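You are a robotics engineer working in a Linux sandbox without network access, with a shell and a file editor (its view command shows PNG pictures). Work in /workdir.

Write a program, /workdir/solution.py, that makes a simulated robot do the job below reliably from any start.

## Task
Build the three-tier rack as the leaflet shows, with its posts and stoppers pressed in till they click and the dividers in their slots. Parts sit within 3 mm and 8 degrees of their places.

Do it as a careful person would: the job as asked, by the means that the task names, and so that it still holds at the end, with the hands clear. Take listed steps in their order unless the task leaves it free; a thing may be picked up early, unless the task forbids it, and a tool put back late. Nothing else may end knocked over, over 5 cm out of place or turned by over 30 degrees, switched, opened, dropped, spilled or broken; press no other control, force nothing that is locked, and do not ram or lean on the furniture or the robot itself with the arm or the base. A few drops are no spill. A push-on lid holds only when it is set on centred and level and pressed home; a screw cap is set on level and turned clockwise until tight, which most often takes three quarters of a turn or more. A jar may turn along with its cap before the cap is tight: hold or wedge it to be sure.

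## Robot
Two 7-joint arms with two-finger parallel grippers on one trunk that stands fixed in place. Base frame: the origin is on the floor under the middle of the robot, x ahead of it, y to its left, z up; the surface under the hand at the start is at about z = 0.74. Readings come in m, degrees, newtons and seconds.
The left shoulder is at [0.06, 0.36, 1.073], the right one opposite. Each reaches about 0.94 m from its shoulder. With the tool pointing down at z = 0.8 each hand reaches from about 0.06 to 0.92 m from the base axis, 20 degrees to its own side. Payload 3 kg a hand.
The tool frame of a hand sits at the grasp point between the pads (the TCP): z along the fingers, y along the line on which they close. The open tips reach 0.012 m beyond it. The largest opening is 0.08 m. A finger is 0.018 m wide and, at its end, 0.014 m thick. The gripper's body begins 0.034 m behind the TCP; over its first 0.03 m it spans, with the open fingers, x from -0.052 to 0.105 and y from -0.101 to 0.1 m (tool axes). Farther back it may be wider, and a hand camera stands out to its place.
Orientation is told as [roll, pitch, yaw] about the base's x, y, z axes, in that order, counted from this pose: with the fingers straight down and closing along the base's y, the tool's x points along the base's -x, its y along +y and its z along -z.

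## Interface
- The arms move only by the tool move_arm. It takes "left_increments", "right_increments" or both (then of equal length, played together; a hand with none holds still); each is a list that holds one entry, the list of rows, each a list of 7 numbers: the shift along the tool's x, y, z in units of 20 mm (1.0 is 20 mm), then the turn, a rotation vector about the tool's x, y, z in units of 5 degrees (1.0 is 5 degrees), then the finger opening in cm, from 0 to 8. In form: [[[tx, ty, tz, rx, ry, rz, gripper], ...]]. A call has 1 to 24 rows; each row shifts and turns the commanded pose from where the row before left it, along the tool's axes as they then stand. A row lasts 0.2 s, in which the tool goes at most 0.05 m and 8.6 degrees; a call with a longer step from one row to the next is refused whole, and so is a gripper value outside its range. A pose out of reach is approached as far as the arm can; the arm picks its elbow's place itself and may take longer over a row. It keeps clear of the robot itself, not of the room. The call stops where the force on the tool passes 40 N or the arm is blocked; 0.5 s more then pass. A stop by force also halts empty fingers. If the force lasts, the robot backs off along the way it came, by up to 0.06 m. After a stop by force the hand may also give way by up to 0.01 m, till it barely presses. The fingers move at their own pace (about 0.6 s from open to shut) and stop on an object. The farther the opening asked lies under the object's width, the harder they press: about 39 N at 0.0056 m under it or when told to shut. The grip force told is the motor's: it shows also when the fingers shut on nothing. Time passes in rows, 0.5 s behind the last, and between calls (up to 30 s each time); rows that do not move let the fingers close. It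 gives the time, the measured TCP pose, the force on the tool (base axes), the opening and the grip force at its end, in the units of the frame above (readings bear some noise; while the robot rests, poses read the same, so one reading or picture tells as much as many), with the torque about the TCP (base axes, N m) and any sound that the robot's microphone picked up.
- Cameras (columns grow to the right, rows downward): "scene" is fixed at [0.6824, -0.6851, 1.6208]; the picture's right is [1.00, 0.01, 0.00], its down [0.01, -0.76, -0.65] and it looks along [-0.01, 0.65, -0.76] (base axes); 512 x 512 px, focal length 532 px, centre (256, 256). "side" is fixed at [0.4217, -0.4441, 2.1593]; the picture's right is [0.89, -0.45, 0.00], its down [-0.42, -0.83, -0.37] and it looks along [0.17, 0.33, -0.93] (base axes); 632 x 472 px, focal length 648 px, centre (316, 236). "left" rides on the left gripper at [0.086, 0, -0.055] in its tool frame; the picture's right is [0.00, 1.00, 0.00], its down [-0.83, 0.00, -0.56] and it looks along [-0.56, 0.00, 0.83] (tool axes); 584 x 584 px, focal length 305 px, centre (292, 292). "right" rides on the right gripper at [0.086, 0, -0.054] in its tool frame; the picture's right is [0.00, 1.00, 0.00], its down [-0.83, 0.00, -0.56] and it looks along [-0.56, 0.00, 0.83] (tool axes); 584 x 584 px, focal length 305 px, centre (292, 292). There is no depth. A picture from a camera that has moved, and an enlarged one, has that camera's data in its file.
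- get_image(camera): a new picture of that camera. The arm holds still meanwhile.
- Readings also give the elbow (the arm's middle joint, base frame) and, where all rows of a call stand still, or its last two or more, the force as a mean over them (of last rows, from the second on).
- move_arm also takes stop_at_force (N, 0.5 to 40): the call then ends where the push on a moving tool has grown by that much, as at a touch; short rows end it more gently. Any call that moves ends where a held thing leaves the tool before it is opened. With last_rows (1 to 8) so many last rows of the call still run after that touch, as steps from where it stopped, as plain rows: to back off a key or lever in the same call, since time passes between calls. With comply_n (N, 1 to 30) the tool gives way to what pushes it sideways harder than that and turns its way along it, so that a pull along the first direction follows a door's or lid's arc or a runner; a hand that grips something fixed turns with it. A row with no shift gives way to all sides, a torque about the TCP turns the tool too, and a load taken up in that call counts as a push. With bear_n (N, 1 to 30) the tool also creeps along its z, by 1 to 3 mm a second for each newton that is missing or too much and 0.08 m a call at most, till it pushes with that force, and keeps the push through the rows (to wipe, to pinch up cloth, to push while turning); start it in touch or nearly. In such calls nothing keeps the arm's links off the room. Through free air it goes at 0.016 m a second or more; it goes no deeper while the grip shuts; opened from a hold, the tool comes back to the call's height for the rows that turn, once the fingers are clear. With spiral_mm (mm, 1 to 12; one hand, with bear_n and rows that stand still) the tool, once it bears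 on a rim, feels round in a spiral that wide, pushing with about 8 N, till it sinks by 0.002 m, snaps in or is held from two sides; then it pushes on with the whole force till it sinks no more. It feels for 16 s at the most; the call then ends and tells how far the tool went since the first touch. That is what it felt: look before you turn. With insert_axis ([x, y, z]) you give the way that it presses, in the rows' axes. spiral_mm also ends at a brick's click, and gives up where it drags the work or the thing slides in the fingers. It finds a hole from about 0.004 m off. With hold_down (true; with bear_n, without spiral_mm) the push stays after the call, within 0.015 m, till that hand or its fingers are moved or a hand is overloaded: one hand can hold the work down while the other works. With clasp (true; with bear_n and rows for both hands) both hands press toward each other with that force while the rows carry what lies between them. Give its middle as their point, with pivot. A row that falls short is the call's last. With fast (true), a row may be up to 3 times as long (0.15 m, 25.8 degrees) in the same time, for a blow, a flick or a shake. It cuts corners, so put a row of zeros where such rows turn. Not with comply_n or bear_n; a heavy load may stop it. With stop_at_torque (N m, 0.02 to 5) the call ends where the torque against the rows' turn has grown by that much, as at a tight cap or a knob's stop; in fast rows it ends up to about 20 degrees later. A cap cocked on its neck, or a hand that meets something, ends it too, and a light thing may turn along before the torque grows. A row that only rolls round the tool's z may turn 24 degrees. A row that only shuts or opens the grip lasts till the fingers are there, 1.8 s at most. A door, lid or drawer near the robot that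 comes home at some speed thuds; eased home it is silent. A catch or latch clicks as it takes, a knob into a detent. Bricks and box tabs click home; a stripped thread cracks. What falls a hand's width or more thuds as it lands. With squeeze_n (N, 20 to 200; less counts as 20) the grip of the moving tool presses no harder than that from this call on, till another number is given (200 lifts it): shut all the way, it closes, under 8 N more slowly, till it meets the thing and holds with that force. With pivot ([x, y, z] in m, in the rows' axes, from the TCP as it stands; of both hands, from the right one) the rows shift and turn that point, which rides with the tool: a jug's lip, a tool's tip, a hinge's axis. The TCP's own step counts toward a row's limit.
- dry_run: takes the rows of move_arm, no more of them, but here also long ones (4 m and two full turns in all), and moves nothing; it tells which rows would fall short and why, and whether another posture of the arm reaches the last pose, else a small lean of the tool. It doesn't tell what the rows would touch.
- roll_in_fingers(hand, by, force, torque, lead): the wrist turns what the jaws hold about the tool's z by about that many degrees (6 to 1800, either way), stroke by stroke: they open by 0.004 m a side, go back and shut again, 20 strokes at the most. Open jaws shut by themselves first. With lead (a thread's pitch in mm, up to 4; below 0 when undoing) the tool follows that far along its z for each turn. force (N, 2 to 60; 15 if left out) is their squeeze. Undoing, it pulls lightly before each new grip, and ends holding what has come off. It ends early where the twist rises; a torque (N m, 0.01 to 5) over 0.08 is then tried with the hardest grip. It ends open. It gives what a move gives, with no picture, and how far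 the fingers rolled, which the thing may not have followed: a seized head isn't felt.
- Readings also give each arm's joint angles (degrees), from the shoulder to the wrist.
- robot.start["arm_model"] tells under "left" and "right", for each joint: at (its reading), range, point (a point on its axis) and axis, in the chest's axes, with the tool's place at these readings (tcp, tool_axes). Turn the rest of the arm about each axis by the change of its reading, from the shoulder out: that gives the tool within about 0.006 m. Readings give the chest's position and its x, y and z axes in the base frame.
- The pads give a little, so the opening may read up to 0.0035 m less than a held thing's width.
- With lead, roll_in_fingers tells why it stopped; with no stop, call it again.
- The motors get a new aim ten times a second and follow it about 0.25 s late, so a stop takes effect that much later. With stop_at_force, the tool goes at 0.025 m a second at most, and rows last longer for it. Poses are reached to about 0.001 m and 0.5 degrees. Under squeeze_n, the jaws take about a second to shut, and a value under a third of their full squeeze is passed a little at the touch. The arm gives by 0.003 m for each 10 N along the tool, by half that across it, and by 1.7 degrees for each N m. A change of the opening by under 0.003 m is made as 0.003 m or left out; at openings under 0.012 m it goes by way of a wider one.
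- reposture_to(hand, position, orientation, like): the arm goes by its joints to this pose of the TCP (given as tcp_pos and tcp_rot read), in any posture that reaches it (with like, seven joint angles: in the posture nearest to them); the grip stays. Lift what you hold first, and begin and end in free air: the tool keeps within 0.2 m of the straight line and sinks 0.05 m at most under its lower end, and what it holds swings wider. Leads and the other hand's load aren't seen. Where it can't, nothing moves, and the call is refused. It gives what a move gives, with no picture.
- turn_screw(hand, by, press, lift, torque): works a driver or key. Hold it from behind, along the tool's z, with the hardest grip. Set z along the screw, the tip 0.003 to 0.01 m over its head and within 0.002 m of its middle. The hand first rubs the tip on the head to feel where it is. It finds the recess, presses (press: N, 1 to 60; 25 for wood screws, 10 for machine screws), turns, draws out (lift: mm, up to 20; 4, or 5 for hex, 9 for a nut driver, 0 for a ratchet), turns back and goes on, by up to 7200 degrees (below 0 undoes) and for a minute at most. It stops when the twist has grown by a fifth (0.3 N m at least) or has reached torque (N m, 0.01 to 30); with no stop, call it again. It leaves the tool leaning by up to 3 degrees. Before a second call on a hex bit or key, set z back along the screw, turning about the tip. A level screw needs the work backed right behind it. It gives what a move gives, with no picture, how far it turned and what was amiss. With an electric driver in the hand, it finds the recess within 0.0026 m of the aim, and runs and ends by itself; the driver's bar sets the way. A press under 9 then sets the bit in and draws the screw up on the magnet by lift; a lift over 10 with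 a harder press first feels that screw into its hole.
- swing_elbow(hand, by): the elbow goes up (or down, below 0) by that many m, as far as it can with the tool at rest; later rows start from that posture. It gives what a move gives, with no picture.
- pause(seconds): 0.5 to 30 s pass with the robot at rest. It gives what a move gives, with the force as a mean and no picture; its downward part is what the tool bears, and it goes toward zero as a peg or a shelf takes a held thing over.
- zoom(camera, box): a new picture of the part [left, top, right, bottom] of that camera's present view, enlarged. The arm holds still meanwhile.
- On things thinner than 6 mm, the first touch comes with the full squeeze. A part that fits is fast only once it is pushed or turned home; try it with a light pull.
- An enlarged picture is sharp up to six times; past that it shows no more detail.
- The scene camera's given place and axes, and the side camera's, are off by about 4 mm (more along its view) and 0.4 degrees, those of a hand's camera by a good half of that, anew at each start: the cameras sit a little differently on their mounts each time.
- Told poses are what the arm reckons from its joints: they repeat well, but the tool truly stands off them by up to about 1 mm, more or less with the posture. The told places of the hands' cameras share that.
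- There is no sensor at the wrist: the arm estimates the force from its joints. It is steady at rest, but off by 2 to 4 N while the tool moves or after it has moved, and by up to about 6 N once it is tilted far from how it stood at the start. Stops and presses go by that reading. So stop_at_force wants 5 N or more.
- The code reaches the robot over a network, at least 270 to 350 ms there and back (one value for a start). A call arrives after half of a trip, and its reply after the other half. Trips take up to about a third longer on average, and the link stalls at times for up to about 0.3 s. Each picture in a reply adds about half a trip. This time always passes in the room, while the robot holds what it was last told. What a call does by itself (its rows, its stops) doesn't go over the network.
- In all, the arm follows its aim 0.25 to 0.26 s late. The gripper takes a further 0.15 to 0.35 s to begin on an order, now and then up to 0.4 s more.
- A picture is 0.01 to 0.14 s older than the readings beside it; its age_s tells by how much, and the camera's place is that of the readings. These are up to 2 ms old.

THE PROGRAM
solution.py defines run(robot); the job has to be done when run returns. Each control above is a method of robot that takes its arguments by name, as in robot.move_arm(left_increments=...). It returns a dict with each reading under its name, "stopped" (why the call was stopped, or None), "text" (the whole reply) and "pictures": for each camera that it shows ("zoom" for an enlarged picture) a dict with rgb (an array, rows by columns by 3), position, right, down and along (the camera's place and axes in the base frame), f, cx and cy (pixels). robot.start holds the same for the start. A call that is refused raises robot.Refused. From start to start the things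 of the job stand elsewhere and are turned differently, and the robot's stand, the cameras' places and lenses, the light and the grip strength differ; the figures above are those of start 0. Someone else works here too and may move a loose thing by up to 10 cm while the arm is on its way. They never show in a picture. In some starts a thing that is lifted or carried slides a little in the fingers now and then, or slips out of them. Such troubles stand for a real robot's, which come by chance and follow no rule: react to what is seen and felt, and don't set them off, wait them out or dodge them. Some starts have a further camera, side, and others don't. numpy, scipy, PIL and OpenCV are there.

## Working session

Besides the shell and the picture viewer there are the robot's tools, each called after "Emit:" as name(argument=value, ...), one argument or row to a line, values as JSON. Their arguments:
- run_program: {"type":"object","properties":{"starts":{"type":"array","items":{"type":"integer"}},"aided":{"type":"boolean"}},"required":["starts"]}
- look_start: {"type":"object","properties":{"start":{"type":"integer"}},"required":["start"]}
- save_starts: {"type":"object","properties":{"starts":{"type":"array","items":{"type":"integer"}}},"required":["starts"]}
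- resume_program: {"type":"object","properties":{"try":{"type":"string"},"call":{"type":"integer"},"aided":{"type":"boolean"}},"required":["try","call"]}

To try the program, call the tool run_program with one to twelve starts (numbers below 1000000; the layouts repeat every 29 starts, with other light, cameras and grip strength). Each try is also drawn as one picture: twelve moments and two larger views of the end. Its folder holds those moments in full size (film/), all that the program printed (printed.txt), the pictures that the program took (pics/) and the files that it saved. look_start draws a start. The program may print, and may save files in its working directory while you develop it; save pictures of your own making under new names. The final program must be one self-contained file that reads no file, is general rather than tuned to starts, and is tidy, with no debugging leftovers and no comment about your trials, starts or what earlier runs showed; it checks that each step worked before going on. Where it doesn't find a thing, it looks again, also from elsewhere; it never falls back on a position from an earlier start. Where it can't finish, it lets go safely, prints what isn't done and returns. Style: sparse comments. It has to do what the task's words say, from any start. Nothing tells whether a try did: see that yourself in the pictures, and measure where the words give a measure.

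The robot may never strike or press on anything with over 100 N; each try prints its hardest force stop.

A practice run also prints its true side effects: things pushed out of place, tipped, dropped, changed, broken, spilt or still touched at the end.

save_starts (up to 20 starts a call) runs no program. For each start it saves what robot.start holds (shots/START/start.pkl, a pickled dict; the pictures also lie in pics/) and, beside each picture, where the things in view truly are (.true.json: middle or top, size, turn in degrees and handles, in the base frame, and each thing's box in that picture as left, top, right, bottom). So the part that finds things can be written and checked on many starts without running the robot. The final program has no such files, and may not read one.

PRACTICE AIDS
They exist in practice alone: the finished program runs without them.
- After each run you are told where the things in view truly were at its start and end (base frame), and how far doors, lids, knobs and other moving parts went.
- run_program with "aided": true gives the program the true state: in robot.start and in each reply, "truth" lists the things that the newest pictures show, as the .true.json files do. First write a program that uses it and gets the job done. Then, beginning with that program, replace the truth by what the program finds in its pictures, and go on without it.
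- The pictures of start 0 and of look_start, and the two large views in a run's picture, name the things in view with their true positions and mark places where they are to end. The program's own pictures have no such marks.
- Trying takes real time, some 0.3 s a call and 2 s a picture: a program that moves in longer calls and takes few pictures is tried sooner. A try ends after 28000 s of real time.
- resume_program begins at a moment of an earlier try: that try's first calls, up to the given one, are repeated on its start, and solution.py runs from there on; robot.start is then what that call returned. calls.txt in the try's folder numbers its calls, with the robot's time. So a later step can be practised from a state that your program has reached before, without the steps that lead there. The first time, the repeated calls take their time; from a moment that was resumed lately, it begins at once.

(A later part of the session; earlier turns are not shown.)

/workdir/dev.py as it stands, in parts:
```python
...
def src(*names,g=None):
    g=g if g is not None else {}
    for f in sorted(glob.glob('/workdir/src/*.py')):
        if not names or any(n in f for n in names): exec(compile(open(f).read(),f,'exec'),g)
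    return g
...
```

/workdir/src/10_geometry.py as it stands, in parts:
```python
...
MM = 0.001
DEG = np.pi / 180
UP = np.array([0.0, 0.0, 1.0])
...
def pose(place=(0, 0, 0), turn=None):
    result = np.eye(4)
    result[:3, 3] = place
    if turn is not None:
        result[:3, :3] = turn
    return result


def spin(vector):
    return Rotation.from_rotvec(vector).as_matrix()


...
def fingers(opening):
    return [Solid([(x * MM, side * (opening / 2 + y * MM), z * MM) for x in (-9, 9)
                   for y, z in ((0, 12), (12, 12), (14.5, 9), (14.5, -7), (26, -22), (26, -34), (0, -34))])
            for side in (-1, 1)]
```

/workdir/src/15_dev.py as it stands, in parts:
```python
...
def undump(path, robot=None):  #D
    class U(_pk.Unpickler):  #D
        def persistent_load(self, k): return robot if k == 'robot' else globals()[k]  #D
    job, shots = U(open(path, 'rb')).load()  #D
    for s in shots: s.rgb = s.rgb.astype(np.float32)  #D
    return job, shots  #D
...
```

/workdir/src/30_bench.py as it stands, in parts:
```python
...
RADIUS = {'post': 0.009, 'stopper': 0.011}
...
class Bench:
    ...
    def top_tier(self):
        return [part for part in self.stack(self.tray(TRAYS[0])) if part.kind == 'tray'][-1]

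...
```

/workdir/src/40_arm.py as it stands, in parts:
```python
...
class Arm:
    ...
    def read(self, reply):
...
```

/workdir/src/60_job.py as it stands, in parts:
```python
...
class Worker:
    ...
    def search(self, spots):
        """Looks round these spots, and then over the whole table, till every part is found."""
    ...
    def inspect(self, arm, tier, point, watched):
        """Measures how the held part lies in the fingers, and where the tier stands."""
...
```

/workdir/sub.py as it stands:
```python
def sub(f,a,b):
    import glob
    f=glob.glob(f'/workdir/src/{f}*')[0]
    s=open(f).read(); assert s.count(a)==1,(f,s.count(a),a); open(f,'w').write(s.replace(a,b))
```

```bash
cd /workdir && sed -n '132,172p;252,318p' runs/044_start223/log.txt | cut -c1-250
```

```text
STEP post pink [ 0.6956 -0.0802  0.8802]
pick white post at [0.6976 0.3114 0.7968] left cost 4.61 (0.6976 0.3113 0.8203 -45.0 0.0 -12.0)
      t656 l (0.6972 0.3127 0.8655 -45.2 0.1 -12.0) err [-0.4, 1.4, 0.2] [-0.2, 0.1, -0.0] F [0.9, 0.1, 0.0] w 0.0801 q [12, 29, -8, 114, 24, 31, -60]   
   confirm white post 0.91 moved [-0.2, -0.3, 0.2] lean 0 turn 0.0
   picture v011_at_post
   grip (0.6974 0.3111 0.8205 -45.0 0.0 -12.0) 0.032 cost 0.62
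      t658 l (0.6978 0.3123 0.8630 -45.2 0.1 -12.0) err [0.4, 0.5, 0.7] [-0.1, 0.1, -0.0] F [1.0, 1.0, 0.5] w 0.0319 q [12, 29, -8, 114, 24, 30, -60]   
      t660 l (0.6976 0.3111 0.8630 -45.2 0.1 -12.0) err [0.2, 0.0, 0.5] [-0.2, 0.1, -0.0] F [0.3, 1.0, 1.0] w 0.0319 q [12, 29, -8, 114, 24, 30, -60]   
      t660 l (0.6977 0.3107 0.8539 -45.2 0.1 -12.0) err [0.3, -0.4, 0.4] [-0.2, 0.1, -0.0] F [1.0, -0.1, -0.7] w 0.0319 q [12, 30, -8, 113, 24, 29, -60]   
      t663 l (0.6974 0.3110 0.8200 -45.2 0.1 -12.0) err [-0.0, -0.1, -0.5] [-0.2, 0.1, -0.0] F [0.7, 0.2, -0.2] w 0.0319 q [10, 34, -6, 113, 26, 26, -62] {'stop_at_force': 10}  
      t664 l (0.6973 0.3110 0.8201 -44.7 0.1 -12.0) err [-0.1, -0.0, -0.2] [0.4, 0.1, -0.0] F [1.1, -1.6, 0.7] w 0.0178 q [11, 34, -6, 113, 26, 26, -62]   
      t666 l (0.6972 0.3106 0.8501 -44.7 0.1 -12.0) err [-0.2, -0.4, -0.1] [0.2, 0.0, -0.0] F [0.3, 1.0, -1.4] w 0.0158 q [11, 30, -8, 114, 24, 29, -60]   
   aim (0.6956 -0.0802 0.9488 -43.9 -0.1 -12.0) 0.1
      t670 r (0.6007 -0.5699 1.1111 -0.1 0.0 0.3) err [0.7, 0.1, 1.1] [-0.1, 0.0, 0.3] F [-0.2, 0.3, -1.3] w 0.0801 q [3, 5, -25, 107, 2, 69, -22]   
      t672 r (0.6004 -0.5696 1.1099 -0.1 0.0 0.2) err [0.2, 0.4, -0.5] [-0.1, 0.0, 0.1] F [-1.3, -1.0, -1.5] w 0.0801 q [-11, 4, -11, 108, 1, 69, -22] elbow  
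      t676 l (0.6957 -0.0803 0.9829 -43.9 -0.5 -12.0) err [0.1, -0.1, 0.1] [0.0, -0.4, -0.0] F [0.8, 0.8, -0.4] w 0.0086 q [38, 40, -6, 77, 8, 52, -14]   
TROUBLE the white post has slid down to its pin 
      t678 l (0.6955 -0.0804 1.0065 -43.9 -0.4 -12.0) err [-0.1, -0.2, -0.6] [0.0, -0.2, -0.0] F [0.0, -0.5, -1.8] w 0.0086 q [38, 38, -6, 76, 7, 55, -13]   
STEP post pink [ 0.6956 -0.0802  0.8802]
   aim (0.6956 -0.0802 0.9728 -43.9 -0.1 -12.0) 0.1
      t679 l (0.6958 -0.0802 1.0069 -43.9 -0.1 -11.7) err [0.2, 0.0, 0.1] [0.0, -0.0, 0.3] F [0.2, 0.0, -1.8] w 0.0086 q [39, 38, -6, 75, 7, 55, -13]   
   watch 62 cost 2.60 (0.5961 -0.2523 1.0292 60.0 0.0 -36.0)
      t683 r (0.5958 -0.2523 1.0294 60.1 0.1 -36.1) err [-0.3, -0.0, 0.2] [0.1, 0.1, -0.1] F [-1.4, 0.7, -2.3] w 0.0801 q [9, -4, -2, 135, 52, 37, -93]   
   inspect [('white post', 217, 0.34), ('pink tray', 566, 0.87)] held [0.6, 0.3, 5.1, -0.7, -0.9, 0.6] tier [-13.2, 4.4, -0.0, 0.0, -0.0, 5.1] drift [0.2, -0.1, -0.2, -0.0, 0.1, -0.0] [0.7, 1.0, -0.3, 0.1, -0.1, -0.2]
   picture v012_insp_post
   inspect [('white post', 169, 0.17), ('pink tray', 560, 0.87)] held [10.4, 0.5, -3.7, 2.7, -29.4, 0.6] tier [-14.6, 5.6, -0.0, -0.0, 0.0, 5.1] drift [-0.6, 3.3, -1.1, 0.6, -0.2, -0.4] [1.1, -2.5, 0.3, -0.3, -0.1, -0.3]
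   inspect [('white post', 232, 0.94), ('pink tray', 523, 0.98)] held [-1.7, 0.2, 5.2, -2.9, 25.2, 1.3] tier [-12.9, 4.5, -0.0, 0.0, -0.0, 5.1] drift [0.4, -0.1, -0.5, -0.0, 0.1, -0.0] [0.7, 0.7, 0.2, 0.0, -0.1, -0.2]
      t686 l (0.6972 -0.0964 1.0102 -39.0 -3.2 -37.2) err [0.2, -0.4, 0.3] [-0.2, 0.0, 0.1] F [-0.4, 1.3, -1.0] w 0.0086 q [36, 32, 0, 96, 16, 15, -16]   
   inspect [('white post', 233, 0.9), ('pink tray', 494, 0.88)] held [-0.8, -0.2, 0.6, 0.1, 0.4, 0.0] tier [-0.5, -0.0, -0.0, -0.0, -0.0, -0.0] drift [0.3, 0.1, -0.1, 0.0, 0.0, 0.0] [-0.0, 0.8, 0.9, 0.1, -0.0, -0.1]
   picture v013_insp_post
      t689 l (0.6965 -0.0956 0.9953 -39.1 -2.9 -37.6) err [0.1, 0.1, 0.4] [-0.3, 0.2, 0.0] F [-0.5, -0.6, 0.5] w 0.0086 q [36, 33, 0, 97, 17, 13, -17]   
      t692 l (0.6967 -0.0955 0.9771 -39.1 -2.9 -37.6) err [0.3, 0.1, 6.2] [-0.3, 0.2, 0.0] F [-0.1, 0.4, -1.1] w 0.0086 q [35, 35, 1, 97, 17, 11, -18] {'stop_at_force': 7} stopped in row 10 (left hand): the force on the tool changed by as much as was
   down to 1.2 mm, aside [0.5, 0.5]
      t695 l (0.6970 -0.0956 0.9770 -38.5 -3.2 -38.0) err [0.3, -0.1, 13.5] [0.5, -0.3, -0.4] F [-1.5, 0.8, 0.7] w 0.0086 q [35, 35, 1, 97, 17, 11, -17] {'stop_at_force': 16} stopped in row 12 (left hand): the force on the tool changed by as much as 
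      t699 l (0.6966 -0.0957 0.9756 -39.2 -2.8 -38.8) err [-0.4, -0.1, 17.0] [-0.6, 0.4, -0.8] F [-3.8, 1.4, 23.4] w 0.0086 q [35, 35, 2, 98, 17, 9, -18] {'stop_at_force': 24}  heard: snap
   pressed to -0.2 mm, clicked True
      t700 l (0.6966 -0.0956 0.9756 -39.1 -2.8 -38.5) err [0.0, 0.1, -7.1] [0.0, -0.0, 0.3] F [-1.7, -0.1, 13.6] w 0.0086 q [35, 35, 2, 97, 17, 10, -18]   
      t701 l (0.6966 -0.0956 0.9757 -39.1 -2.8 -38.2) err [0.0, 0.0, -3.6] [0.0, -0.0, 0.3] F [-0.4, -0.7, 8.3] w 0.0086 q [35, 35, 2, 97, 17, 10, -18]   
      t702 l (0.6966 -0.0956 0.9757 -39.1 -2.8 -38.1) err [0.0, 0.0, -1.9] [0.0, -0.0, 0.1] F [0.0, -1.0, 5.6] w 0.0086 q [35, 35, 2, 97, 17, 10, -18]   
      t704 l (0.6963 -0.0957 0.9756 -39.2 -2.8 -38.0) err [-0.3, -0.1, -1.3] [-0.0, 0.1, 0.2] F [0.2, -0.7, -1.8] w 0.0315 q [35, 35, 2, 97, 17, 10, -18]   
      t706 l (0.6968 -0.0950 1.0158 -38.7 -3.1 -37.6) err [0.3, 0.6, -5.6] [0.5, -0.3, 0.5] F [1.1, 0.2, -0.6] w 0.0315 q [36, 31, 0, 97, 16, 15, -15]   
STEP divider teal [0.7556 0.037  0.9632]
pick yellow divider at [ 0.6933 -0.2863  0.7688] right cost 2.05 (0.6933 -0.2863 0.7808 1.3 -0.0 22.0)
      t815 r (0.6933 -0.2868 0.9085 1.3 0.2 21.9) err [0.0, -0.5, -0.5] [0.0, 0.2, -0.1] F [-1.1, -0.5, -0.9] w 0.0499 q [8, 39, -2, 83, 3, 80, 3]   
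      t816 r (0.6938 -0.2862 0.8255 1.3 0.2 21.9) err [0.5, 0.1, -0.3] [0.0, 0.2, -0.1] F [-0.8, 0.9, 0.2] w 0.0499 q [8, 46, -2, 84, 4, 72, 3]   
   confirm yellow divider 0.95 moved [-0.2, -0.3, 0.1] lean 0 turn 0.0
   picture v022_at_divider
   grip (0.6931 -0.2866 0.7809 1.3 -0.0 22.0) 0.020 cost 2.06
      t818 r (0.6938 -0.2862 0.8227 1.4 0.1 21.8) err [0.3, 0.1, 0.0] [0.1, 0.0, -0.1] F [-0.8, 0.7, -0.3] w 0.02 q [8, 46, -2, 84, 4, 72, 3]   
      t819 r (0.6937 -0.2862 0.8228 1.4 0.1 21.8) err [0.6, 0.4, -0.1] [0.1, 0.1, -0.2] F [-0.9, 0.8, -0.3] w 0.02 q [8, 46, -2, 84, 4, 72, 3]   
      t820 r (0.6934 -0.2864 0.8140 1.4 -0.2 22.3) err [0.3, 0.2, 0.1] [0.1, -0.2, 0.3] F [-0.1, -0.2, 0.0] w 0.02 q [8, 48, -2, 83, 4, 72, 3]   
      t823 r (0.6923 -0.2863 0.7808 1.4 -0.2 22.3) err [-0.8, 0.3, -0.1] [0.1, -0.2, 0.3] F [-1.4, 0.3, 1.8] w 0.02 q [8, 51, -2, 82, 4, 69, 3] {'stop_at_force': 10}  
      t824 r (0.6923 -0.2863 0.7808 1.4 -0.2 22.3) err [-0.5, 0.2, -0.1] [0.1, -0.1, 0.2] F [-1.6, 0.4, 1.9] w 0.004 q [8, 51, -2, 82, 4, 69, 3]   
      t826 r (0.6931 -0.2864 0.8109 1.4 -0.2 22.2) err [0.5, 0.0, 0.0] [0.0, -0.1, 0.0] F [-0.8, -0.5, -2.5] w 0.0026 q [8, 48, -2, 83, 3, 71, 3]   
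   aim (0.7564 0.0370 0.9951 186.1 -0.0 22.0) 1.1
      t830 l (0.5986 0.5709 1.1093 0.2 -0.1 0.0) err [-1.4, 0.9, -0.7] [0.2, -0.1, 0.0] F [1.0, -1.5, -1.1] w 0.0801 q [-2, 4, -20, 108, 2, 68, -22]   
      t832 l (0.5994 0.5698 1.1095 0.0 -0.1 0.0) err [-0.1, -0.5, -0.3] [-0.1, -0.1, 0.0] F [0.8, -0.9, -1.2] w 0.0801 q [-14, 4, -7, 108, 1, 68, -22] elbow  
      t837 r (0.7428 -0.0357 1.0689 144.9 -0.2 4.0) err [0.5, -1.0, -0.3] [-0.2, -0.2, 0.3] F [-0.2, 0.6, -0.1] w 0.0026 q [14, 42, 22, 60, -18, 79, -112]   
      t840 r (0.7565 0.0366 1.0508 185.8 -0.3 22.1) err [0.1, -0.4, -0.3] [-0.3, -0.3, 0.1] F [-2.3, 0.6, -1.0] w 0.0026 q [14, 41, 25, 72, -32, 54, -140]   
      t842 r (0.7567 0.0369 1.0509 185.9 0.1 21.9) err [0.3, 0.0, -0.1] [-0.1, 0.2, -0.1] F [-1.3, 0.3, -2.8] w 0.0026 q [28, 38, 5, 72, -16, 51, -147] elbow  
   watch 272 cost 2.25 (0.7543 0.2343 1.1341 -90.0 0.0 -36.0)
      t846 l (0.7543 0.2348 1.1339 -90.1 0.2 -36.1) err [0.0, 0.5, -0.2] [-0.1, 0.2, -0.1] F [-0.2, 1.5, -0.2] w 0.0801 q [-10, 27, 15, 78, 30, 76, -94]   
      t848 l (0.7545 0.2347 1.1342 -90.0 0.2 -36.2) err [0.2, 0.2, 0.2] [0.0, 0.1, -0.2] F [2.1, 2.4, -1.2] w 0.0801 q [1, 26, 0, 78, 37, 78, -97] elbow  
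   inspect [('yellow divider', 180, 0.56), ('teal tray', 702, 0.97)] held [-2.1, -0.0, 7.3, -0.0, 0.0, -0.0] tier [0.2, -0.2, 0.0, 0.0, -0.0, -0.1] drift [-0.1, 0.2, -0.3, 0.0, 0.1, 0.1] [-0.0, 0.2, 0.4, -0.1, 0.0, 0.1]
   picture v023_insp_divider
      t850 r (0.7559 0.0374 1.0587 185.9 0.1 21.9) err [0.1, 0.3, 0.0] [-0.1, 0.1, -0.1] F [-0.8, -1.2, -2.4] w 0.0026 q [28, 38, 5, 71, -16, 52, -147]   
   inspect [('yellow divider', 192, 0.54), ('teal tray', 699, 0.97)] held [-0.4, -0.0, 1.9, -0.0, -0.0, 0.0] tier [0.0, -0.1, -0.0, 0.0, -0.0, 0.1] drift [-0.2, 0.0, -0.3, 0.0, 0.1, 0.0] [-0.1, 0.1, 0.2, -0.1, 0.1, 0.0]
   picture v024_insp_divider
      t852 r (0.7562 0.0370 1.0462 185.9 0.1 21.9) err [0.6, -0.2, 0.7] [-0.2, 0.1, -0.1] F [-1.1, 1.0, -0.6] w 0.0026 q [28, 38, 5, 72, -16, 50, -147]   
      t856 r (0.7556 0.0374 1.0152 185.9 0.0 21.9) err [0.1, 0.2, 15.7] [-0.1, 0.0, -0.1] F [-0.4, -0.5, -1.0] w 0.0026 q [28, 40, 5, 75, -17, 47, -146] {'stop_at_force': 7} stopped in row 16 (right hand): the force on the tool changed by as much as 
   down to 10.7 mm, aside [-0.0, 0.2]
      t858 r (0.7553 0.0375 1.0478 185.9 0.0 21.9) err [-0.3, 0.1, 0.3] [0.0, 0.0, 0.0] F [-0.8, -0.6, -3.0] w 0.0026 q [28, 38, 5, 72, -16, 50, -146]   
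      t859 r (0.7561 0.0365 1.0451 186.3 0.0 21.9) err [0.4, 0.3, -0.4] [0.3, 0.0, -0.1] F [-2.4, -0.7, -2.0] w 0.0026 q [27, 38, 6, 73, -16, 50, -147]   
      t863 r (0.7557 0.0364 1.0152 186.3 0.0 22.1) err [0.1, 0.2, 15.7] [0.3, 0.0, 0.1] F [-0.9, -0.8, -1.3] w 0.0026 q [27, 40, 5, 75, -17, 46, -146] {'stop_at_force': 7} stopped in row 16 (right hand): the force on the tool changed by as much as wa
   down to 10.7 mm, aside [0.2, -0.8]
      t865 r (0.7561 0.0352 1.0469 186.3 0.0 22.1) err [0.4, -1.2, -0.6] [0.0, 0.0, 0.0] F [-1.3, -0.9, -2.3] w 0.0026 q [27, 38, 6, 73, -17, 50, -147]   
      t866 r (0.7548 0.0380 1.0467 185.8 0.0 22.1) err [-0.6, -0.2, 1.2] [-0.2, 0.0, 0.1] F [-0.2, 1.2, 0.3] w 0.0026 q [27, 38, 6, 73, -17, 50, -146]   
      t870 r (0.7557 0.0381 1.0153 185.9 0.0 22.1) err [0.3, -0.1, 15.8] [-0.1, 0.0, 0.1] F [-1.3, -0.4, -1.1] w 0.0026 q [27, 40, 6, 75, -18, 46, -145] {'stop_at_force': 7} stopped in row 16 (right hand): the force on the tool changed by as much as 
   down to 10.8 mm, aside [0.2, 0.9]
      t872 r (0.7558 0.0380 1.0473 185.8 -0.1 22.1) err [0.1, -0.1, -0.2] [-0.1, -0.1, 0.0] F [-0.8, -1.1, -1.6] w 0.0026 q [27, 38, 6, 72, -17, 50, -146]   
      t873 r (0.7554 0.0369 1.0599 185.8 0.0 22.1) err [-0.2, -0.3, -0.6] [-0.2, 0.0, 0.1] F [0.3, 0.2, -1.9] w 0.0026 q [27, 38, 7, 72, -17, 52, -146]   
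   inspect [('yellow divider', 195, 0.54), ('teal tray', 693, 0.99)] held [-0.5, -0.0, 0.8, 0.0, -0.0, -0.0] tier [-0.4, 0.5, -0.0, 0.0, -0.0, -0.1] drift [0.1, 0.0, -0.2, 0.0, 0.1, 0.1] [0.1, 0.2, 0.6, -0.1, 0.0, 0.1]
   picture v025_insp_divider
      t876 r (0.7552 0.0371 1.0471 185.8 0.0 22.1) err [-0.2, 0.4, 0.6] [-0.1, 0.1, 0.1] F [-0.3, 0.2, -2.1] w 0.0026 q [27, 38, 7, 73, -17, 50, -146]   
      t880 r (0.7557 0.0371 1.0151 185.8 0.0 22.1) err [0.3, 0.4, 14.6] [-0.1, 0.1, 0.1] F [-0.8, 0.4, -2.8] w 0.0026 q [26, 40, 6, 75, -18, 46, -145] {'stop_at_force': 7} stopped in row 16 (right hand): the force on the tool changed by as much as wa
   down to 9.6 mm, aside [0.4, 0.4]
      t882 r (0.7556 0.0372 1.0482 185.8 0.0 22.1) err [-0.1, 0.1, -0.3] [0.0, 0.0, 0.0] F [-1.1, -0.5, -2.3] w 0.0026 q [26, 38, 7, 73, -18, 50, -146]   
      t882 r (0.7541 0.0363 1.0467 186.3 -0.1 21.8) err [0.2, -0.2, 0.2] [0.5, -0.0, -0.2] F [-1.1, -0.9, -1.6] w 0.0026 q [26, 38, 7, 73, -18, 50, -146]   
      t887 r (0.7538 0.0369 1.0151 185.9 -0.2 21.9) err [-0.1, 0.3, 14.6] [0.0, -0.1, -0.1] F [-1.9, -1.6, -0.6] w 0.0026 q [26, 39, 7, 75, -18, 47, -145] {'stop_at_force': 7} stopped in row 17 (right hand): the force on the tool changed by as much a
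   down to 9.6 mm, aside [-1.7, 0.3]
      t888 r (0.7536 0.0361 1.0482 185.9 -0.2 21.9) err [-0.2, -0.8, -0.3] [0.0, 0.0, 0.0] F [-0.5, -0.8, -3.3] w 0.0026 q [26, 38, 8, 73, -18, 50, -146]   
      t890 r (0.7566 0.0362 1.0474 185.9 -0.2 21.8) err [-0.3, -0.6, 0.9] [0.0, -0.1, -0.2] F [-0.9, -1.2, -1.7] w 0.0026 q [26, 38, 8, 72, -18, 51, -146]   
      t894 r (0.7572 0.0367 1.0151 185.9 -0.2 21.9) err [0.3, -0.2, 14.6] [0.0, -0.1, -0.1] F [-1.3, 0.1, -2.7] w 0.0026 q [26, 40, 8, 74, -19, 47, -145] {'stop_at_force': 7} stopped in row 17 (right hand): the force on the tool changed by as much as
   down to 9.6 mm, aside [1.7, 0.1]
      t895 r (0.7568 0.0368 1.0491 185.9 -0.2 21.9) err [-0.4, 0.1, 0.6] [0.0, 0.0, 0.0] F [-0.1, -0.3, -1.5] w 0.0026 q [25, 38, 8, 72, -18, 51, -146]   
      t897 r (0.7552 0.0366 1.0613 185.9 -0.2 21.9) err [-0.2, -0.1, -0.2] [0.0, -0.1, -0.1] F [-1.1, 0.6, -2.7] w 0.0026 q [25, 38, 8, 72, -18, 52, -146]   
   inspect [('yellow divider', 204, 1.0), ('teal tray', 698, 0.98)] held [-3.4, -0.0, 8.4, -0.0, 0.2, -0.0] tier [-0.2, -0.8, 0.0, 0.0, -0.0, -0.0] drift [-0.0, 0.1, -0.3, -0.0, 0.2, 0.1] [-0.0, 0.4, 0.5, -0.1, 0.0, 0.1]
   picture v026_insp_divider
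      t899 r (0.7563 0.0364 1.0701 185.9 -0.2 21.9) err [0.0, -0.2, -0.5] [0.0, -0.1, 0.1] F [-0.7, -0.3, -3.6] w 0.0026 q [25, 38, 9, 70, -18, 53, -146]   
   inspect [('yellow divider', 205, 1.0), ('teal tray', 695, 0.98)] held [-0.0, -0.0, 0.2, -0.0, -0.1, 0.0] tier [0.1, -0.1, -0.0, 0.0, -0.0, 0.0] drift [0.1, 0.0, -0.3, -0.0, 0.1, 0.0] [-0.0, 0.3, 0.5, -0.1, 0.1, 0.0]
   picture v027_insp_divider
      t901 r (0.7561 0.0366 1.0558 185.9 -0.2 21.9) err [-0.2, -0.1, 0.0] [-0.0, -0.1, 0.0] F [-1.5, 0.1, -1.8] w 0.0026 q [25, 38, 8, 72, -18, 52, -146]   
      t906 r (0.7560 0.0364 1.0152 185.9 -0.2 22.0) err [-0.3, -0.3, 5.4] [-0.0, -0.1, 0.1] F [0.4, 0.6, -0.9] w 0.0026 q [25, 40, 8, 75, -20, 47, -144] {'stop_at_force': 7} stopped in row 19 (right hand): the force on the tool changed by as much as 
   down to 0.4 mm, aside [-0.2, -0.2]
      t908 r (0.7561 0.0364 1.0152 185.9 -0.2 21.9) err [0.1, 0.0, 0.0] [-0.0, -0.0, -0.1] F [0.3, 0.7, -1.3] w 0.0196 q [25, 40, 8, 75, -20, 47, -144]   
      t909 r (0.7561 0.0365 1.0598 185.9 -0.2 21.9) err [0.1, 0.1, -0.4] [-0.0, -0.0, -0.1] F [-1.3, -0.5, -2.1] w 0.0196 q [25, 38, 9, 71, -19, 52, -146]   
   seated yellow divider 171 0.99 [0.1, 0.3, 0.5, -0.7, 0.1, -0.0]
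   picture v028_done_divider
```

```bash
cd /workdir && cat > /tmp/e.py <<'EOF'
from sub import sub
sub('60', '''        for tipped in (0, -22, 22) if thing.kind in RADIUS else (0,):
            thing.pose = arm.tool @ pose(turn=spin([0, tipped * DEG, 0])) @ arm.hold
''', '''        for tipped, slid in SLIPS[thing.kind]:
            thing.pose = pose(-slid * MM * UP) @ arm.tool @ pose(turn=spin([0, tipped * DEG, 0])) @ arm.hold
''')
sub('60', '''            if not tipped: note_picture''', '''            if not tipped and not slid: note_picture''')
sub('60', '''VIEWS = [''', '''# How a part may have tipped (degrees) and slid down (mm) in the fingers.
SLIPS = {'divider': [(0, 0), (0, 10), (0, 18)], 'post': [(0, 0), (-22, 0), (22, 0), (0, 14)],
         'stopper': [(0, 0), (-22, 0), (22, 0)], 'tray': [(0, 0), (0, 12)]}
VIEWS = [''')
EOF
PYTHONPATH=. python3 /tmp/e.py; cat dev.py; cat t_in.py | head -30; grep -H -B0 'inspect' runs/03[2-9]*/log.txt runs/04[0-4]*/log.txt | python3 -c "
import sys,re,collections
c=collections.defaultdict(list)
for l in sys.stdin:
    m=re.search(r\"\('(\w+) (\w+)', (\d+), ([\d.]+)\)\",l); c[m[2]].append((float(m[4]),l.split('/')[1]))
for k,v in c.items(): print(k,len(v),sum(s<=.7 for s,_ in v), sorted(v)[:14] if k in('tray','divider') else '')
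"
```

```text
import json,glob,pickle,numpy as np,cv2
from PIL import Image
from vis import load,save
def src(*names,g=None):
    g=g if g is not None else {}
    for f in sorted(glob.glob('/workdir/src/*.py')):
        if not names or any(n in f for n in names): exec(compile(open(f).read(),f,'exec'),g)
    return g
def truth(s):
    th={}
    for f in glob.glob(f'/workdir/shots/{s%29}/pics/*.true.json'):
        for t in json.load(open(f))['things']: th[(t['name'],tuple(t['centre']))]=t
    return list(th.values())
def true_things(G,s):
    out=[]
    for t in truth(s):
        c=t['centre']; n=t['name']
        if 'tray' in n: out.append(G['Thing']('tray',n.split()[0],G['flat'](c[0],c[1],c[2]-.02,t['yaw'])))
        if 'divider' in n: out.append(G['Thing']('divider','yellow',G['flat'](c[0],c[1],c[2]-.02,t['yaw']+90)))
        if 'post' in n: out.append(G['Thing']('post','white',G['flat'](c[0],c[1],c[2]-.0455)))
    return out
def mount(G,s,side):
    d=pickle.load(open(f'/workdir/shots/{s%29}/start.pkl','rb'))
    from scipy.spatial.transform import Rotation as Ro
    T=G['pose'](d[side+'_tcp_pos'],Ro.from_euler('xyz',d[side+'_tcp_rot'],degrees=True).as_matrix()@G['DOWN'])
    return G['inverse'](T)@G['camera_pose'](d['pictures'][side])
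def survey_shots(G,s):
    eyes={k:G['Eye']() for k in('left','right')}; shots=[]
    for f in sorted(glob.glob(f'/workdir/runs/007_start{s}/pics/*.png')):
        if '/000_' in f: continue
        side='left' if 'left' in f else 'right'; p=load(f)
        T=G['camera_pose'](p)@G['inverse'](mount(G,s,side))
        sh=G['Shot'](p,eyes[side],[(T,G['fingers'](0.08)+G['PALM'][:1])]); sh.name=f.split('/')[-1]; shots.append(sh)
    return eyes,shots
def overlay(sh,things,scene,span=None,scale=1):
    im=cv2.resize(np.clip(sh.rgb,0,255).astype(np.uint8),None,fx=scale,fy=scale,interpolation=cv2.INTER_CUBIC)
    for t in things:
        P,px,n=sh.outline(t,scene)
        if span: _,_,off,gr=sh.edges(t,scene,span)
        for i,q in enumerate(px):
            c=(0,255,0) if not span or np.isfinite(off[i]) else (255,0,0)
            cv2.circle(im,tuple(int(round((v*scale-.5)*8)) for v in q),6,c,-1,cv2.LINE_AA,3)
    return im
from dev import *
import time,sys,os,collections
G=src(); globals().update(G)
path=sys.argv[1]; N=int(sys.argv[2]); cases=sys.argv[3:]
job,shots=undump('/workdir/'+path); os.chdir('/tmp')
G['note']=lambda *a: None
b=job.bench; base=b.tray('lavender'); print('base',base.middle,round(heading(base.pose[:3,0])))
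hit=[]
def drag(self,arm,thing,press,shift): hit.append('d'); thing.pose=pose(shift)@thing.pose
def slide(self,arm,grip,opening,shift):
    hit.append('s'); self.bench.move(base,pose(shift)@base.pose)
def lay(self,plan,goals): hit.append('u'); self.bench.things.remove(plan.thing)
W=G['Worker']; W.drag=drag; W.slide=slide; W.lose=lambda self,*a: None; W.pick=lambda self,plan: plan; W.lay=lay
def add(kind,colour,tier,seat):
    t=Thing(kind,colour,tier.pose@seat); t.tray=tier; b.things.append(t); return t
rng=np.random.default_rng(1); p0=base.pose
for case in cases:
  res=collections.Counter(); t0=time.time()
  for n in range(N):
    base.pose=p0; b.things[:]=[base]; kind,colour=STEPS[int(case)]
    for k,(kd,cl) in enumerate(STEPS[:int(case)+1]):
        tier=b.tray(cl); seats=job.open_seats(kd,tier)
        cnt=rng.integers(len(seats)) if k==int(case) else len(seats)
        for s in seats[:cnt]: add(kd,TRAYS[TRAYS.index(cl)+1] if kd=='tray' else 'white',tier,inverse(tier.pose)@s)
    top=b.heights(b.things); z=tier.pose[2,3]+0.004
    while True:
        m=apply(tier.pose,(rng.uniform(-.09,.09),rng.uniform(-.06,.06),0.004+RADIUS.get(kind,0.002))); hb=rng.uniform(0,360)
        t=lying(kind,m,hb) if kind in RADIUS else centred(kind,'yellow',m,flat(0,0,0,hb)[:3,:3]@spin([90*DEG,0,0]))
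        if (top[cell_of(apply(t.pose,CLOUDS[kind]))]<z+0.002).all(): break
    b.things.append(t); hit.clear(); ok=False; loc=apply(inverse(tier.pose),t.middle)[:2]Traceback (most recent call last):
  File "<string>", line 5, in <module>
    m=re.search(r"\('(\w+) (\w+)', (\d+), ([\d.]+)\)",l); c[m[2]].append((float(m[4]),l.split('/')[1]))
                                                            ~^^^
TypeError: 'NoneType' object is not subscriptable
```

```bash
cd /workdir && cat > t_insp.py <<'EOF'
import re,sys,os,glob
from dev import *
G=src(); globals().update(G)
cases=[]
for f in sorted(glob.glob('/workdir/runs/0[34]*/log.txt')):
    L=open(f).read().split('\n')
    for i,l in enumerate(L[:-1]):
        m=re.search(r"inspect \[\('(\w+) (\w+)', (\d+), ([\d.]+)\)",l); p=re.search(r'picture v(\d+)_insp',L[i+1])
        if m and p and float(m[4])<=.7:
            q=os.path.dirname(f)+f'/insp{p[1]}.pkl'
            if os.path.exists(q) and '043_' not in q: cases.append((m[2],q))
print(len(cases)); os.chdir('/tmp')
out=[]
G['note']=lambda *a: out.append(a); G['note_picture']=lambda *a: None; G['dump']=lambda *a: None
for kind,q in sorted(cases):
    try: job,shots=undump(q)
    except Exception as e: continue
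    arm=next(a for a in job.arms if a.held); it=iter(shots); G['Arm'].shot=lambda self,*a: next(it); G['Worker'].find_rack=lambda s: None
    out.clear()
    try: job.inspect(arm,job.bench.top_tier(),None,len(shots)>1)
    except Trouble as t: pass
    print(kind,q.split('runs/')[1],' | '.join(f'{a[1][0][2]} {np.round(a[3][:3]).astype(int).tolist()} {round(a[3][4])}' for a in out))
EOF
time python3 t_insp.py
```

```text
43
divider 041_start204/insp010.pkl 0.59 [-4, 0, 8] -3 | 0.89 [-8, 0, 21] -2
divider 041_start204/insp011.pkl 0.55 [-4, 0, 8] 0 | 0.88 [-6, 0, 15] 0
divider 044_start223/insp023.pkl 0.55 [-2, 0, 7] 0 | 0.98 [-7, 0, 19] 0
divider 044_start223/insp024.pkl 0.53 [0, 0, 2] 0 | 0.94 [-4, 0, 12] 0
divider 044_start223/insp025.pkl 0.54 [0, 0, 1] 0 | 0.97 [-4, 0, 10] 0
post 031_start163/insp020.pkl 0.63 [1, 0, 8] 0 | 0.13 [2, 0, -4] -21 | 0.32 [-4, 0, -1] 25 | 0.95 [1, 0, 18] 0
post 032_start154/insp039.pkl 0.68 [0, 0, 1] 0 | 0.3 [-13, 0, 9] 0 | 0.21 [0, 0, 0] 21 | 0.43 [3, 0, 8] 0
post 032_start159/insp028.pkl 0.63 [0, 0, 6] 0 | 0.2 [10, 0, 4] -32 | 0.16 [2, 1, -2] 23 | 0.94 [0, 0, 18] 0
post 032_start165/insp019.pkl 0.62 [-2, 0, 14] 10 | 0.19 [-6, 0, 3] -10 | 0.34 [-1, 0, 6] 24 | 0.68 [-1, 0, 20] 10
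post 037_start177/insp025.pkl 0.62 [1, 0, -5] -10 | 0.34 [9, 0, -6] -26 | 0.23 [-4, -1, -2] 28 | 0.77 [8, 0, 14] -10
post 037_start177/insp026.pkl 0.52 [1, 0, 1] -1 | 0.21 [10, 0, 0] -30 | 0.23 [-1, 0, 4] 28 | 0.56 [8, 0, 21] -1
post 037_start177/insp027.pkl 0.39 [-2, 0, -1] 0 | 0.13 [9, 0, -2] -31 | 0.18 [0, 0, 7] 28 | 0.56 [7, 0, 24] 0
post 037_start177/insp028.pkl 0.26 [-2, 0, 0] -5 | 0.48 [5, 0, 0] -26 | 0.23 [0, 0, 1] 25 | 0.26 [3, 0, 26] -14
post 037_start177/insp029.pkl 0.26 [-5, 0, -6] 0 | 0.39 [2, 0, -2] -20 | 0.17 [-8, 1, 3] 32 | 0.15 [-7, 0, 16] 2
post 037_start183/insp015.pkl 0.62 [-2, 0, 3] 10 | 0.19 [6, 0, -4] -22 | 0.3 [-9, 0, 2] 27 | 0.97 [1, 0, 20] 10
post 037_start183/insp016.pkl 0.66 [1, 0, 5] 2 | 0.22 [13, 0, -8] -27 | 0.34 [-8, 0, 0] 23 | 0.96 [3, 0, 17] 2
post 037_start183/insp017.pkl 0.66 [0, 0, 0] 0 | 0.21 [8, 0, -7] -24 | 0.28 [-9, 0, 2] 30 | 0.94 [2, 0, 12] 0
post 037_start183/insp018.pkl 0.66 [-1, 0, 0] 2 | 0.21 [8, 0, -6] -22 | 0.31 [-8, 0, 0] 22 | 0.95 [2, 0, 12] 2
post 037_start183/insp030.pkl 0.68 [0, 0, 1] 0 | 0.21 [2, 0, 6] -20 | 0.16 [-2, 0, 1] 24 | 0.44 [4, 0, 10] 0
post 041_start204/insp032.pkl 0.6 [2, 0, 8] 0 | 0.18 [-4, 0, 9] -14 | 0.31 [-2, 0, -3] 20 | 0.92 [5, 0, 14] 0
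post 044_start223/insp012.pkl 0.33 [1, 0, 5] -1 | 0.17 [10, 0, -4] -29 | 0.93 [-2, 0, 5] 25
stopper 032_start156/insp054.pkl 0.69 [5, 0, -3] -19 | 0.68 [5, 0, -3] -20 | 0.71 [-3, 0, -3] 16
stopper 032_start156/insp055.pkl 0.57 [1, 0, -1] 4 | 0.68 [7, 0, 0] -36 | 0.54 [8, 0, -3] 25
stopper 032_start156/insp056.pkl 0.66 [-1, 0, 1] 4 | 0.64 [5, 0, -2] -15 | 0.91 [-5, 0, 5] 21
stopper 037_start183/insp053.pkl 0.96 [0, 0, 1] 2
stopper 037_start183/insp054.pkl 0.53 [10, 0, -4] -31 | 0.43 [4, 0, 0] -28 | 0.91 [-1, 0, 0] 8
stopper 037_start185/insp046.pkl 0.56 [7, 0, -3] -23 | 0.76 [-1, 0, 0] 0
stopper 037_start186/insp046.pkl 0.51 [10, 0, -6] -19 | 0.4 [6, 0, -1] -26 | 0.91 [-1, 0, 0] 13
stopper 037_start189/insp048.pkl 0.57 [5, 0, -3] -24 | 0.66 [8, 0, -4] -34 | 0.59 [2, 0, -3] 17
stopper 037_start189/insp050.pkl 0.66 [7, 0, -4] -31 | 0.68 [7, 0, -4] -31 | 0.58 [2, 0, -3] 23
stopper 037_start189/insp051.pkl 0.69 [-2, 0, 3] 4 | 0.42 [-5, 0, 7] -13 | 0.56 [-5, 0, 11] 46
stopper 037_start189/insp052.pkl 0.62 [1, 0, 0] -2 | 0.55 [5, 0, -1] -25 | 0.94 [-4, 0, 4] 31
stopper 040_start194/insp047.pkl 0.69 [-1, 0, -2] -6 | 0.86 [0, 0, 4] -1
stopper 040_start195/insp044.pkl 0.57 [1, 0, 2] 1 | 0.43 [6, 0, -1] -31 | 0.34 [-3, 0, 3] 31
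stopper 040_start195/insp045.pkl 0.43 [-3, 0, 1] 18 | 0.75 [1, 0, 0] -14
stopper 040_start197/insp048.pkl 0.67 [4, 0, -2] -12 | 0.89 [0, 0, 0] 0
stopper 040_start200/insp044.pkl 0.65 [3, 0, -1] -1 | 0.78 [1, 0, -1] 0
stopper 041_start208/insp047.pkl 0.58 [5, 0, -3] -22 | 0.62 [0, 0, 1] -18 | 0.69 [-3, 0, -1] 21
stopper 041_start208/insp048.pkl 0.7 [2, 0, -3] 2
stopper 041_start208/insp049.pkl 0.61 [0, 0, 0] 1 | 0.62 [-1, 0, 0] -5 | 0.49 [12, 0, -3] 27
stopper 041_start208/insp050.pkl 0.71 [-2, 0, 0] 2
stopper 041_start208/insp051.pkl 0.66 [3, 0, -1] 4 | 0.65 [2, 0, 5] -19 | 0.64 [0, 0, 4] -1
tray 032_start154/insp045.pkl 0.69 [0, 0, 0] 0 | 0.31 [2, 0, 18] 0
real	0m19.409s
user	0m19.119s
sys	0m0.134s
```

```bash
cd /workdir && sed "s/^out=\[\]/out=[]; G['SLIPS']['stopper']+=[(0,5),(-45,0),(45,0),(-22,5),(22,5)]; cases=[c for c in cases if c[0]=='stopper']/" t_insp.py > /tmp/t2.py && PYTHONPATH=. python3 /tmp/t2.py | cut -c1-260; grep -A42 -m1 'v047_insp' runs/041_start208/log.txt | grep -v -E '^      t|picture' | sed -E 's/drift.*//' | cut -c1-200
```

```text
   inspect [('white stopper', 76, 0.64), ('teal tray', 484, 0.8)] held [0.5, 0.0, 0.9, -0.7, -18.3, 0.4] tier [1.0, -0.1, -0.0, -0.0, -0.0, -0.0] 
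   inspect [('white stopper', 60, 0.73), ('teal tray', 482, 0.8)] held [-2.7, 0.2, -1.1, 0.5, 20.6, -1.1] tier [0.7, 0.3, -0.0, -0.0, 0.0, 0.1] 
   inspect [('white stopper', 57, 0.7), ('teal tray', 504, 0.76)] held [1.5, 0.0, -2.7, 0.0, 2.6, 0.1] tier [-2.4, -0.7, -0.0, -0.0, -0.0, -0.3] 
   inspect [('white stopper', 57, 0.61), ('teal tray', 501, 0.76)] held [0.2, 0.0, 0.1, -0.1, 1.0, 0.0] tier [-0.1, -0.0, -0.0, -0.0, 0.0, 0.0] 
   inspect [('white stopper', 63, 0.68), ('teal tray', 500, 0.75)] held [-1.2, 0.1, 0.6, -0.9, -8.8, -0.5] tier [-0.7, 0.2, -0.0, -0.0, 0.0, -0.0] 
   inspect [('white stopper', 48, 0.48), ('teal tray', 482, 0.94)] held [11.6, -0.2, -3.3, -0.3, 27.5, -1.6] tier [2.9, -0.4, -0.0, -0.0, -0.0, 0.2] 
   down to 15.4 mm, aside [0.1, 0.3]
   down to 15.5 mm, aside [-1.2, -0.6]
   down to 15.4 mm, aside [0.9, 0.5]
   inspect [('white stopper', 63, 0.7), ('teal tray', 511, 0.73)] held [-2.0, 0.0, 0.3, -0.5, 3.0, 0.3] tier [-0.0, -0.2, -0.0, 0.0, -0.0, 0.0] 
   inspect [('white stopper', 67, 0.58), ('teal tray', 485, 0.95)] held [4.3, -0.2, 1.5, 0.2, -35.6, 1.2] tier [4.3, -0.3, -0.0, 0.0, -0.0, 0.2] 
   inspect [('white stopper', 49, 0.59), ('teal tray', 502, 0.8)] held [4.3, 0.0, -1.3, -0.1, 21.4, 1.0] tier [2.5, 0.0, -0.0, 0.0, 0.0, 0.2] 
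   down to 16.8 mm, aside [-0.1, 0.5]
   down to 16.7 mm, aside [0.0, 1.2]
   down to 16.6 mm, aside [0.3, -1.1]
   inspect [('white stopper', 61, 0.67), ('teal tray', 502, 0.74)] held [2.7, -0.1, -0.9, 0.1, 4.6, 0.1] tier [0.9, -0.3, -0.0, -0.0, -0.0, -0.0] Traceback (most recent call last):
  File "/tmp/t2.py", line 2, in <module>
    from dev import *
  File "/workdir/dev.py", line 1, in <module>
    import json,glob,pickle,numpy as np,cv2
ModuleNotFoundError: No module named 'cv2'
```

```bash
cd /workdir && cp /tmp/t2.py t_insp2.py && python3 t_insp2.py | cut -c1-260; grep -A80 -m1 'v047_insp' runs/041_start208/log.txt | grep -v -E '^      t|picture' | sed -E 's/drift.*//' | cut -c1-200 | tail -n +17 | head -12; ls runs/041_start208/v04[789]*
```

```text
43
stopper 032_start156/insp054.pkl 0.69 [5, 0, -3] -19 | 0.68 [5, 0, -3] -20 | 0.71 [-3, 0, -3] 16
stopper 032_start156/insp055.pkl 0.57 [1, 0, -1] 4 | 0.68 [7, 0, 0] -36 | 0.54 [8, 0, -3] 25 | 0.42 [11, 0, -2] -9 | 0.96 [1, 0, 3] -14
stopper 032_start156/insp056.pkl 0.66 [-1, 0, 1] 4 | 0.64 [5, 0, -2] -15 | 0.91 [-5, 0, 5] 21
stopper 037_start183/insp053.pkl 0.96 [0, 0, 1] 2
stopper 037_start183/insp054.pkl 0.53 [10, 0, -4] -31 | 0.43 [4, 0, 0] -28 | 0.91 [-1, 0, 0] 8
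stopper 037_start185/insp046.pkl 0.56 [7, 0, -3] -23 | 0.76 [-1, 0, 0] 0
stopper 037_start186/insp046.pkl 0.51 [10, 0, -6] -19 | 0.4 [6, 0, -1] -26 | 0.91 [-1, 0, 0] 13
stopper 037_start189/insp048.pkl 0.57 [5, 0, -3] -24 | 0.66 [8, 0, -4] -34 | 0.59 [2, 0, -3] 17 | 0.57 [6, 0, -3] -25 | 0.49 [6, 0, 2] -46 | 0.84 [-1, 0, 0] 5
stopper 037_start189/insp050.pkl 0.66 [7, 0, -4] -31 | 0.68 [7, 0, -4] -31 | 0.58 [2, 0, -3] 23 | 0.84 [-1, 0, 0] -2
stopper 037_start189/insp051.pkl 0.69 [-2, 0, 3] 4 | 0.42 [-5, 0, 7] -13 | 0.56 [-5, 0, 11] 46 | 0.32 [4, 0, 6] -5 | 0.51 [-5, 0, 6] -23 | 0.97 [-4, 0, 8] 35
stopper 037_start189/insp052.pkl 0.62 [1, 0, 0] -2 | 0.55 [5, 0, -1] -25 | 0.94 [-4, 0, 4] 31
stopper 040_start194/insp047.pkl 0.69 [-1, 0, -2] -6 | 0.86 [0, 0, 4] -1
stopper 040_start195/insp044.pkl 0.57 [1, 0, 2] 1 | 0.43 [6, 0, -1] -31 | 0.34 [-3, 0, 3] 31 | 0.52 [-8, 0, 10] 19 | 0.46 [6, 0, 0] -36 | 0.31 [-2, 0, 3] 40 | 0.8 [1, 0, 3] -13
stopper 040_start195/insp045.pkl 0.43 [-3, 0, 1] 18 | 0.75 [1, 0, 0] -14
stopper 040_start197/insp048.pkl 0.67 [4, 0, -2] -12 | 0.89 [0, 0, 0] 0
stopper 040_start200/insp044.pkl 0.65 [3, 0, -1] -1 | 0.78 [1, 0, -1] 0
stopper 041_start208/insp047.pkl 0.58 [5, 0, -3] -22 | 0.62 [0, 0, 1] -18 | 0.69 [-3, 0, -1] 21 | 0.24 [14, 0, 5] -27 | 0.5 [4, 0, 3] -44 | 0.57 [-2, 0, -1] 23 | 0.56 [10, 0, -2] -40 | 0.44 [6, 0, -4] 14
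stopper 041_start208/insp048.pkl 0.7 [2, 0, -3] 2
stopper 041_start208/insp049.pkl 0.61 [0, 0, 0] 1 | 0.62 [-1, 0, 0] -5 | 0.49 [12, 0, -3] 27 | 0.63 [0, 0, 0] 1 | 0.65 [-3, 0, 5] -21 | 0.48 [-4, 0, 5] 30 | 0.37 [14, 0, -3] -30 | 0.35 [2, 0, 2] 10
stopper 041_start208/insp050.pkl 0.71 [-2, 0, 0] 2
stopper 041_start208/insp051.pkl 0.66 [3, 0, -1] 4 | 0.65 [2, 0, 5] -19 | 0.64 [0, 0, 4] -1 | 0.41 [13, 0, -3] -6 | 0.55 [3, 0, 6] -36 | 0.47 [0, 0, 0] 38 | 0.58 [3, 0, 4] -24 | 0.73 [3, 0, -1] 7
   inspect [('white stopper', 75, 0.68), ('teal tray', 482, 0.94)] held [1.7, -0.2, 4.9, -0.3, -19.2, 0.8] tier [4.6, -0.0, -0.0, 0.0, -0.0, 0.2] 
   inspect [('white stopper', 72, 0.64), ('teal tray', 482, 0.94)] held [0.3, -0.1, 4.1, 0.1, -0.9, 0.4] tier [4.5, 0.1, -0.0, 0.0, -0.0, 0.2] 
   inspect [('white stopper', 72, 0.81), ('teal tray', 490, 0.77)] held [0.2, 0.0, -0.9, 0.2, 1.7, -0.1] tier [-1.0, 0.2, -0.0, -0.0, -0.0, -0.0] 
   down to 1.5 mm, aside [-0.0, -0.6]
   pressed to 0.3 mm, clicked True
STEP stopper teal [ 0.8045 -0.1693  0.9851]
pick white stopper at [ 0.5783 -0.07    0.7763] right cost 2.09 (0.5769 -0.0694 0.7819 154.8 0.0 38.0)
   confirm white stopper 0.89 moved [0.6, -0.2, -0.5] lean 90 turn -0.1
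   grip (0.5775 -0.0696 0.7815 154.7 0.0 38.0) 0.036 cost 2.23
   draw in inf False
   aim (0.6665 -0.1735 1.0091 89.4 0.0 -51.8) 1.2
   watch 347 cost 2.39 (0.4755 -0.1181 1.1337 -15.0 0.0 -36.0)
runs/041_start208/v047_insp_stopper.jpg
runs/041_start208/v048_insp_stopper.jpg
runs/041_start208/v049_insp_stopper.jpg
```

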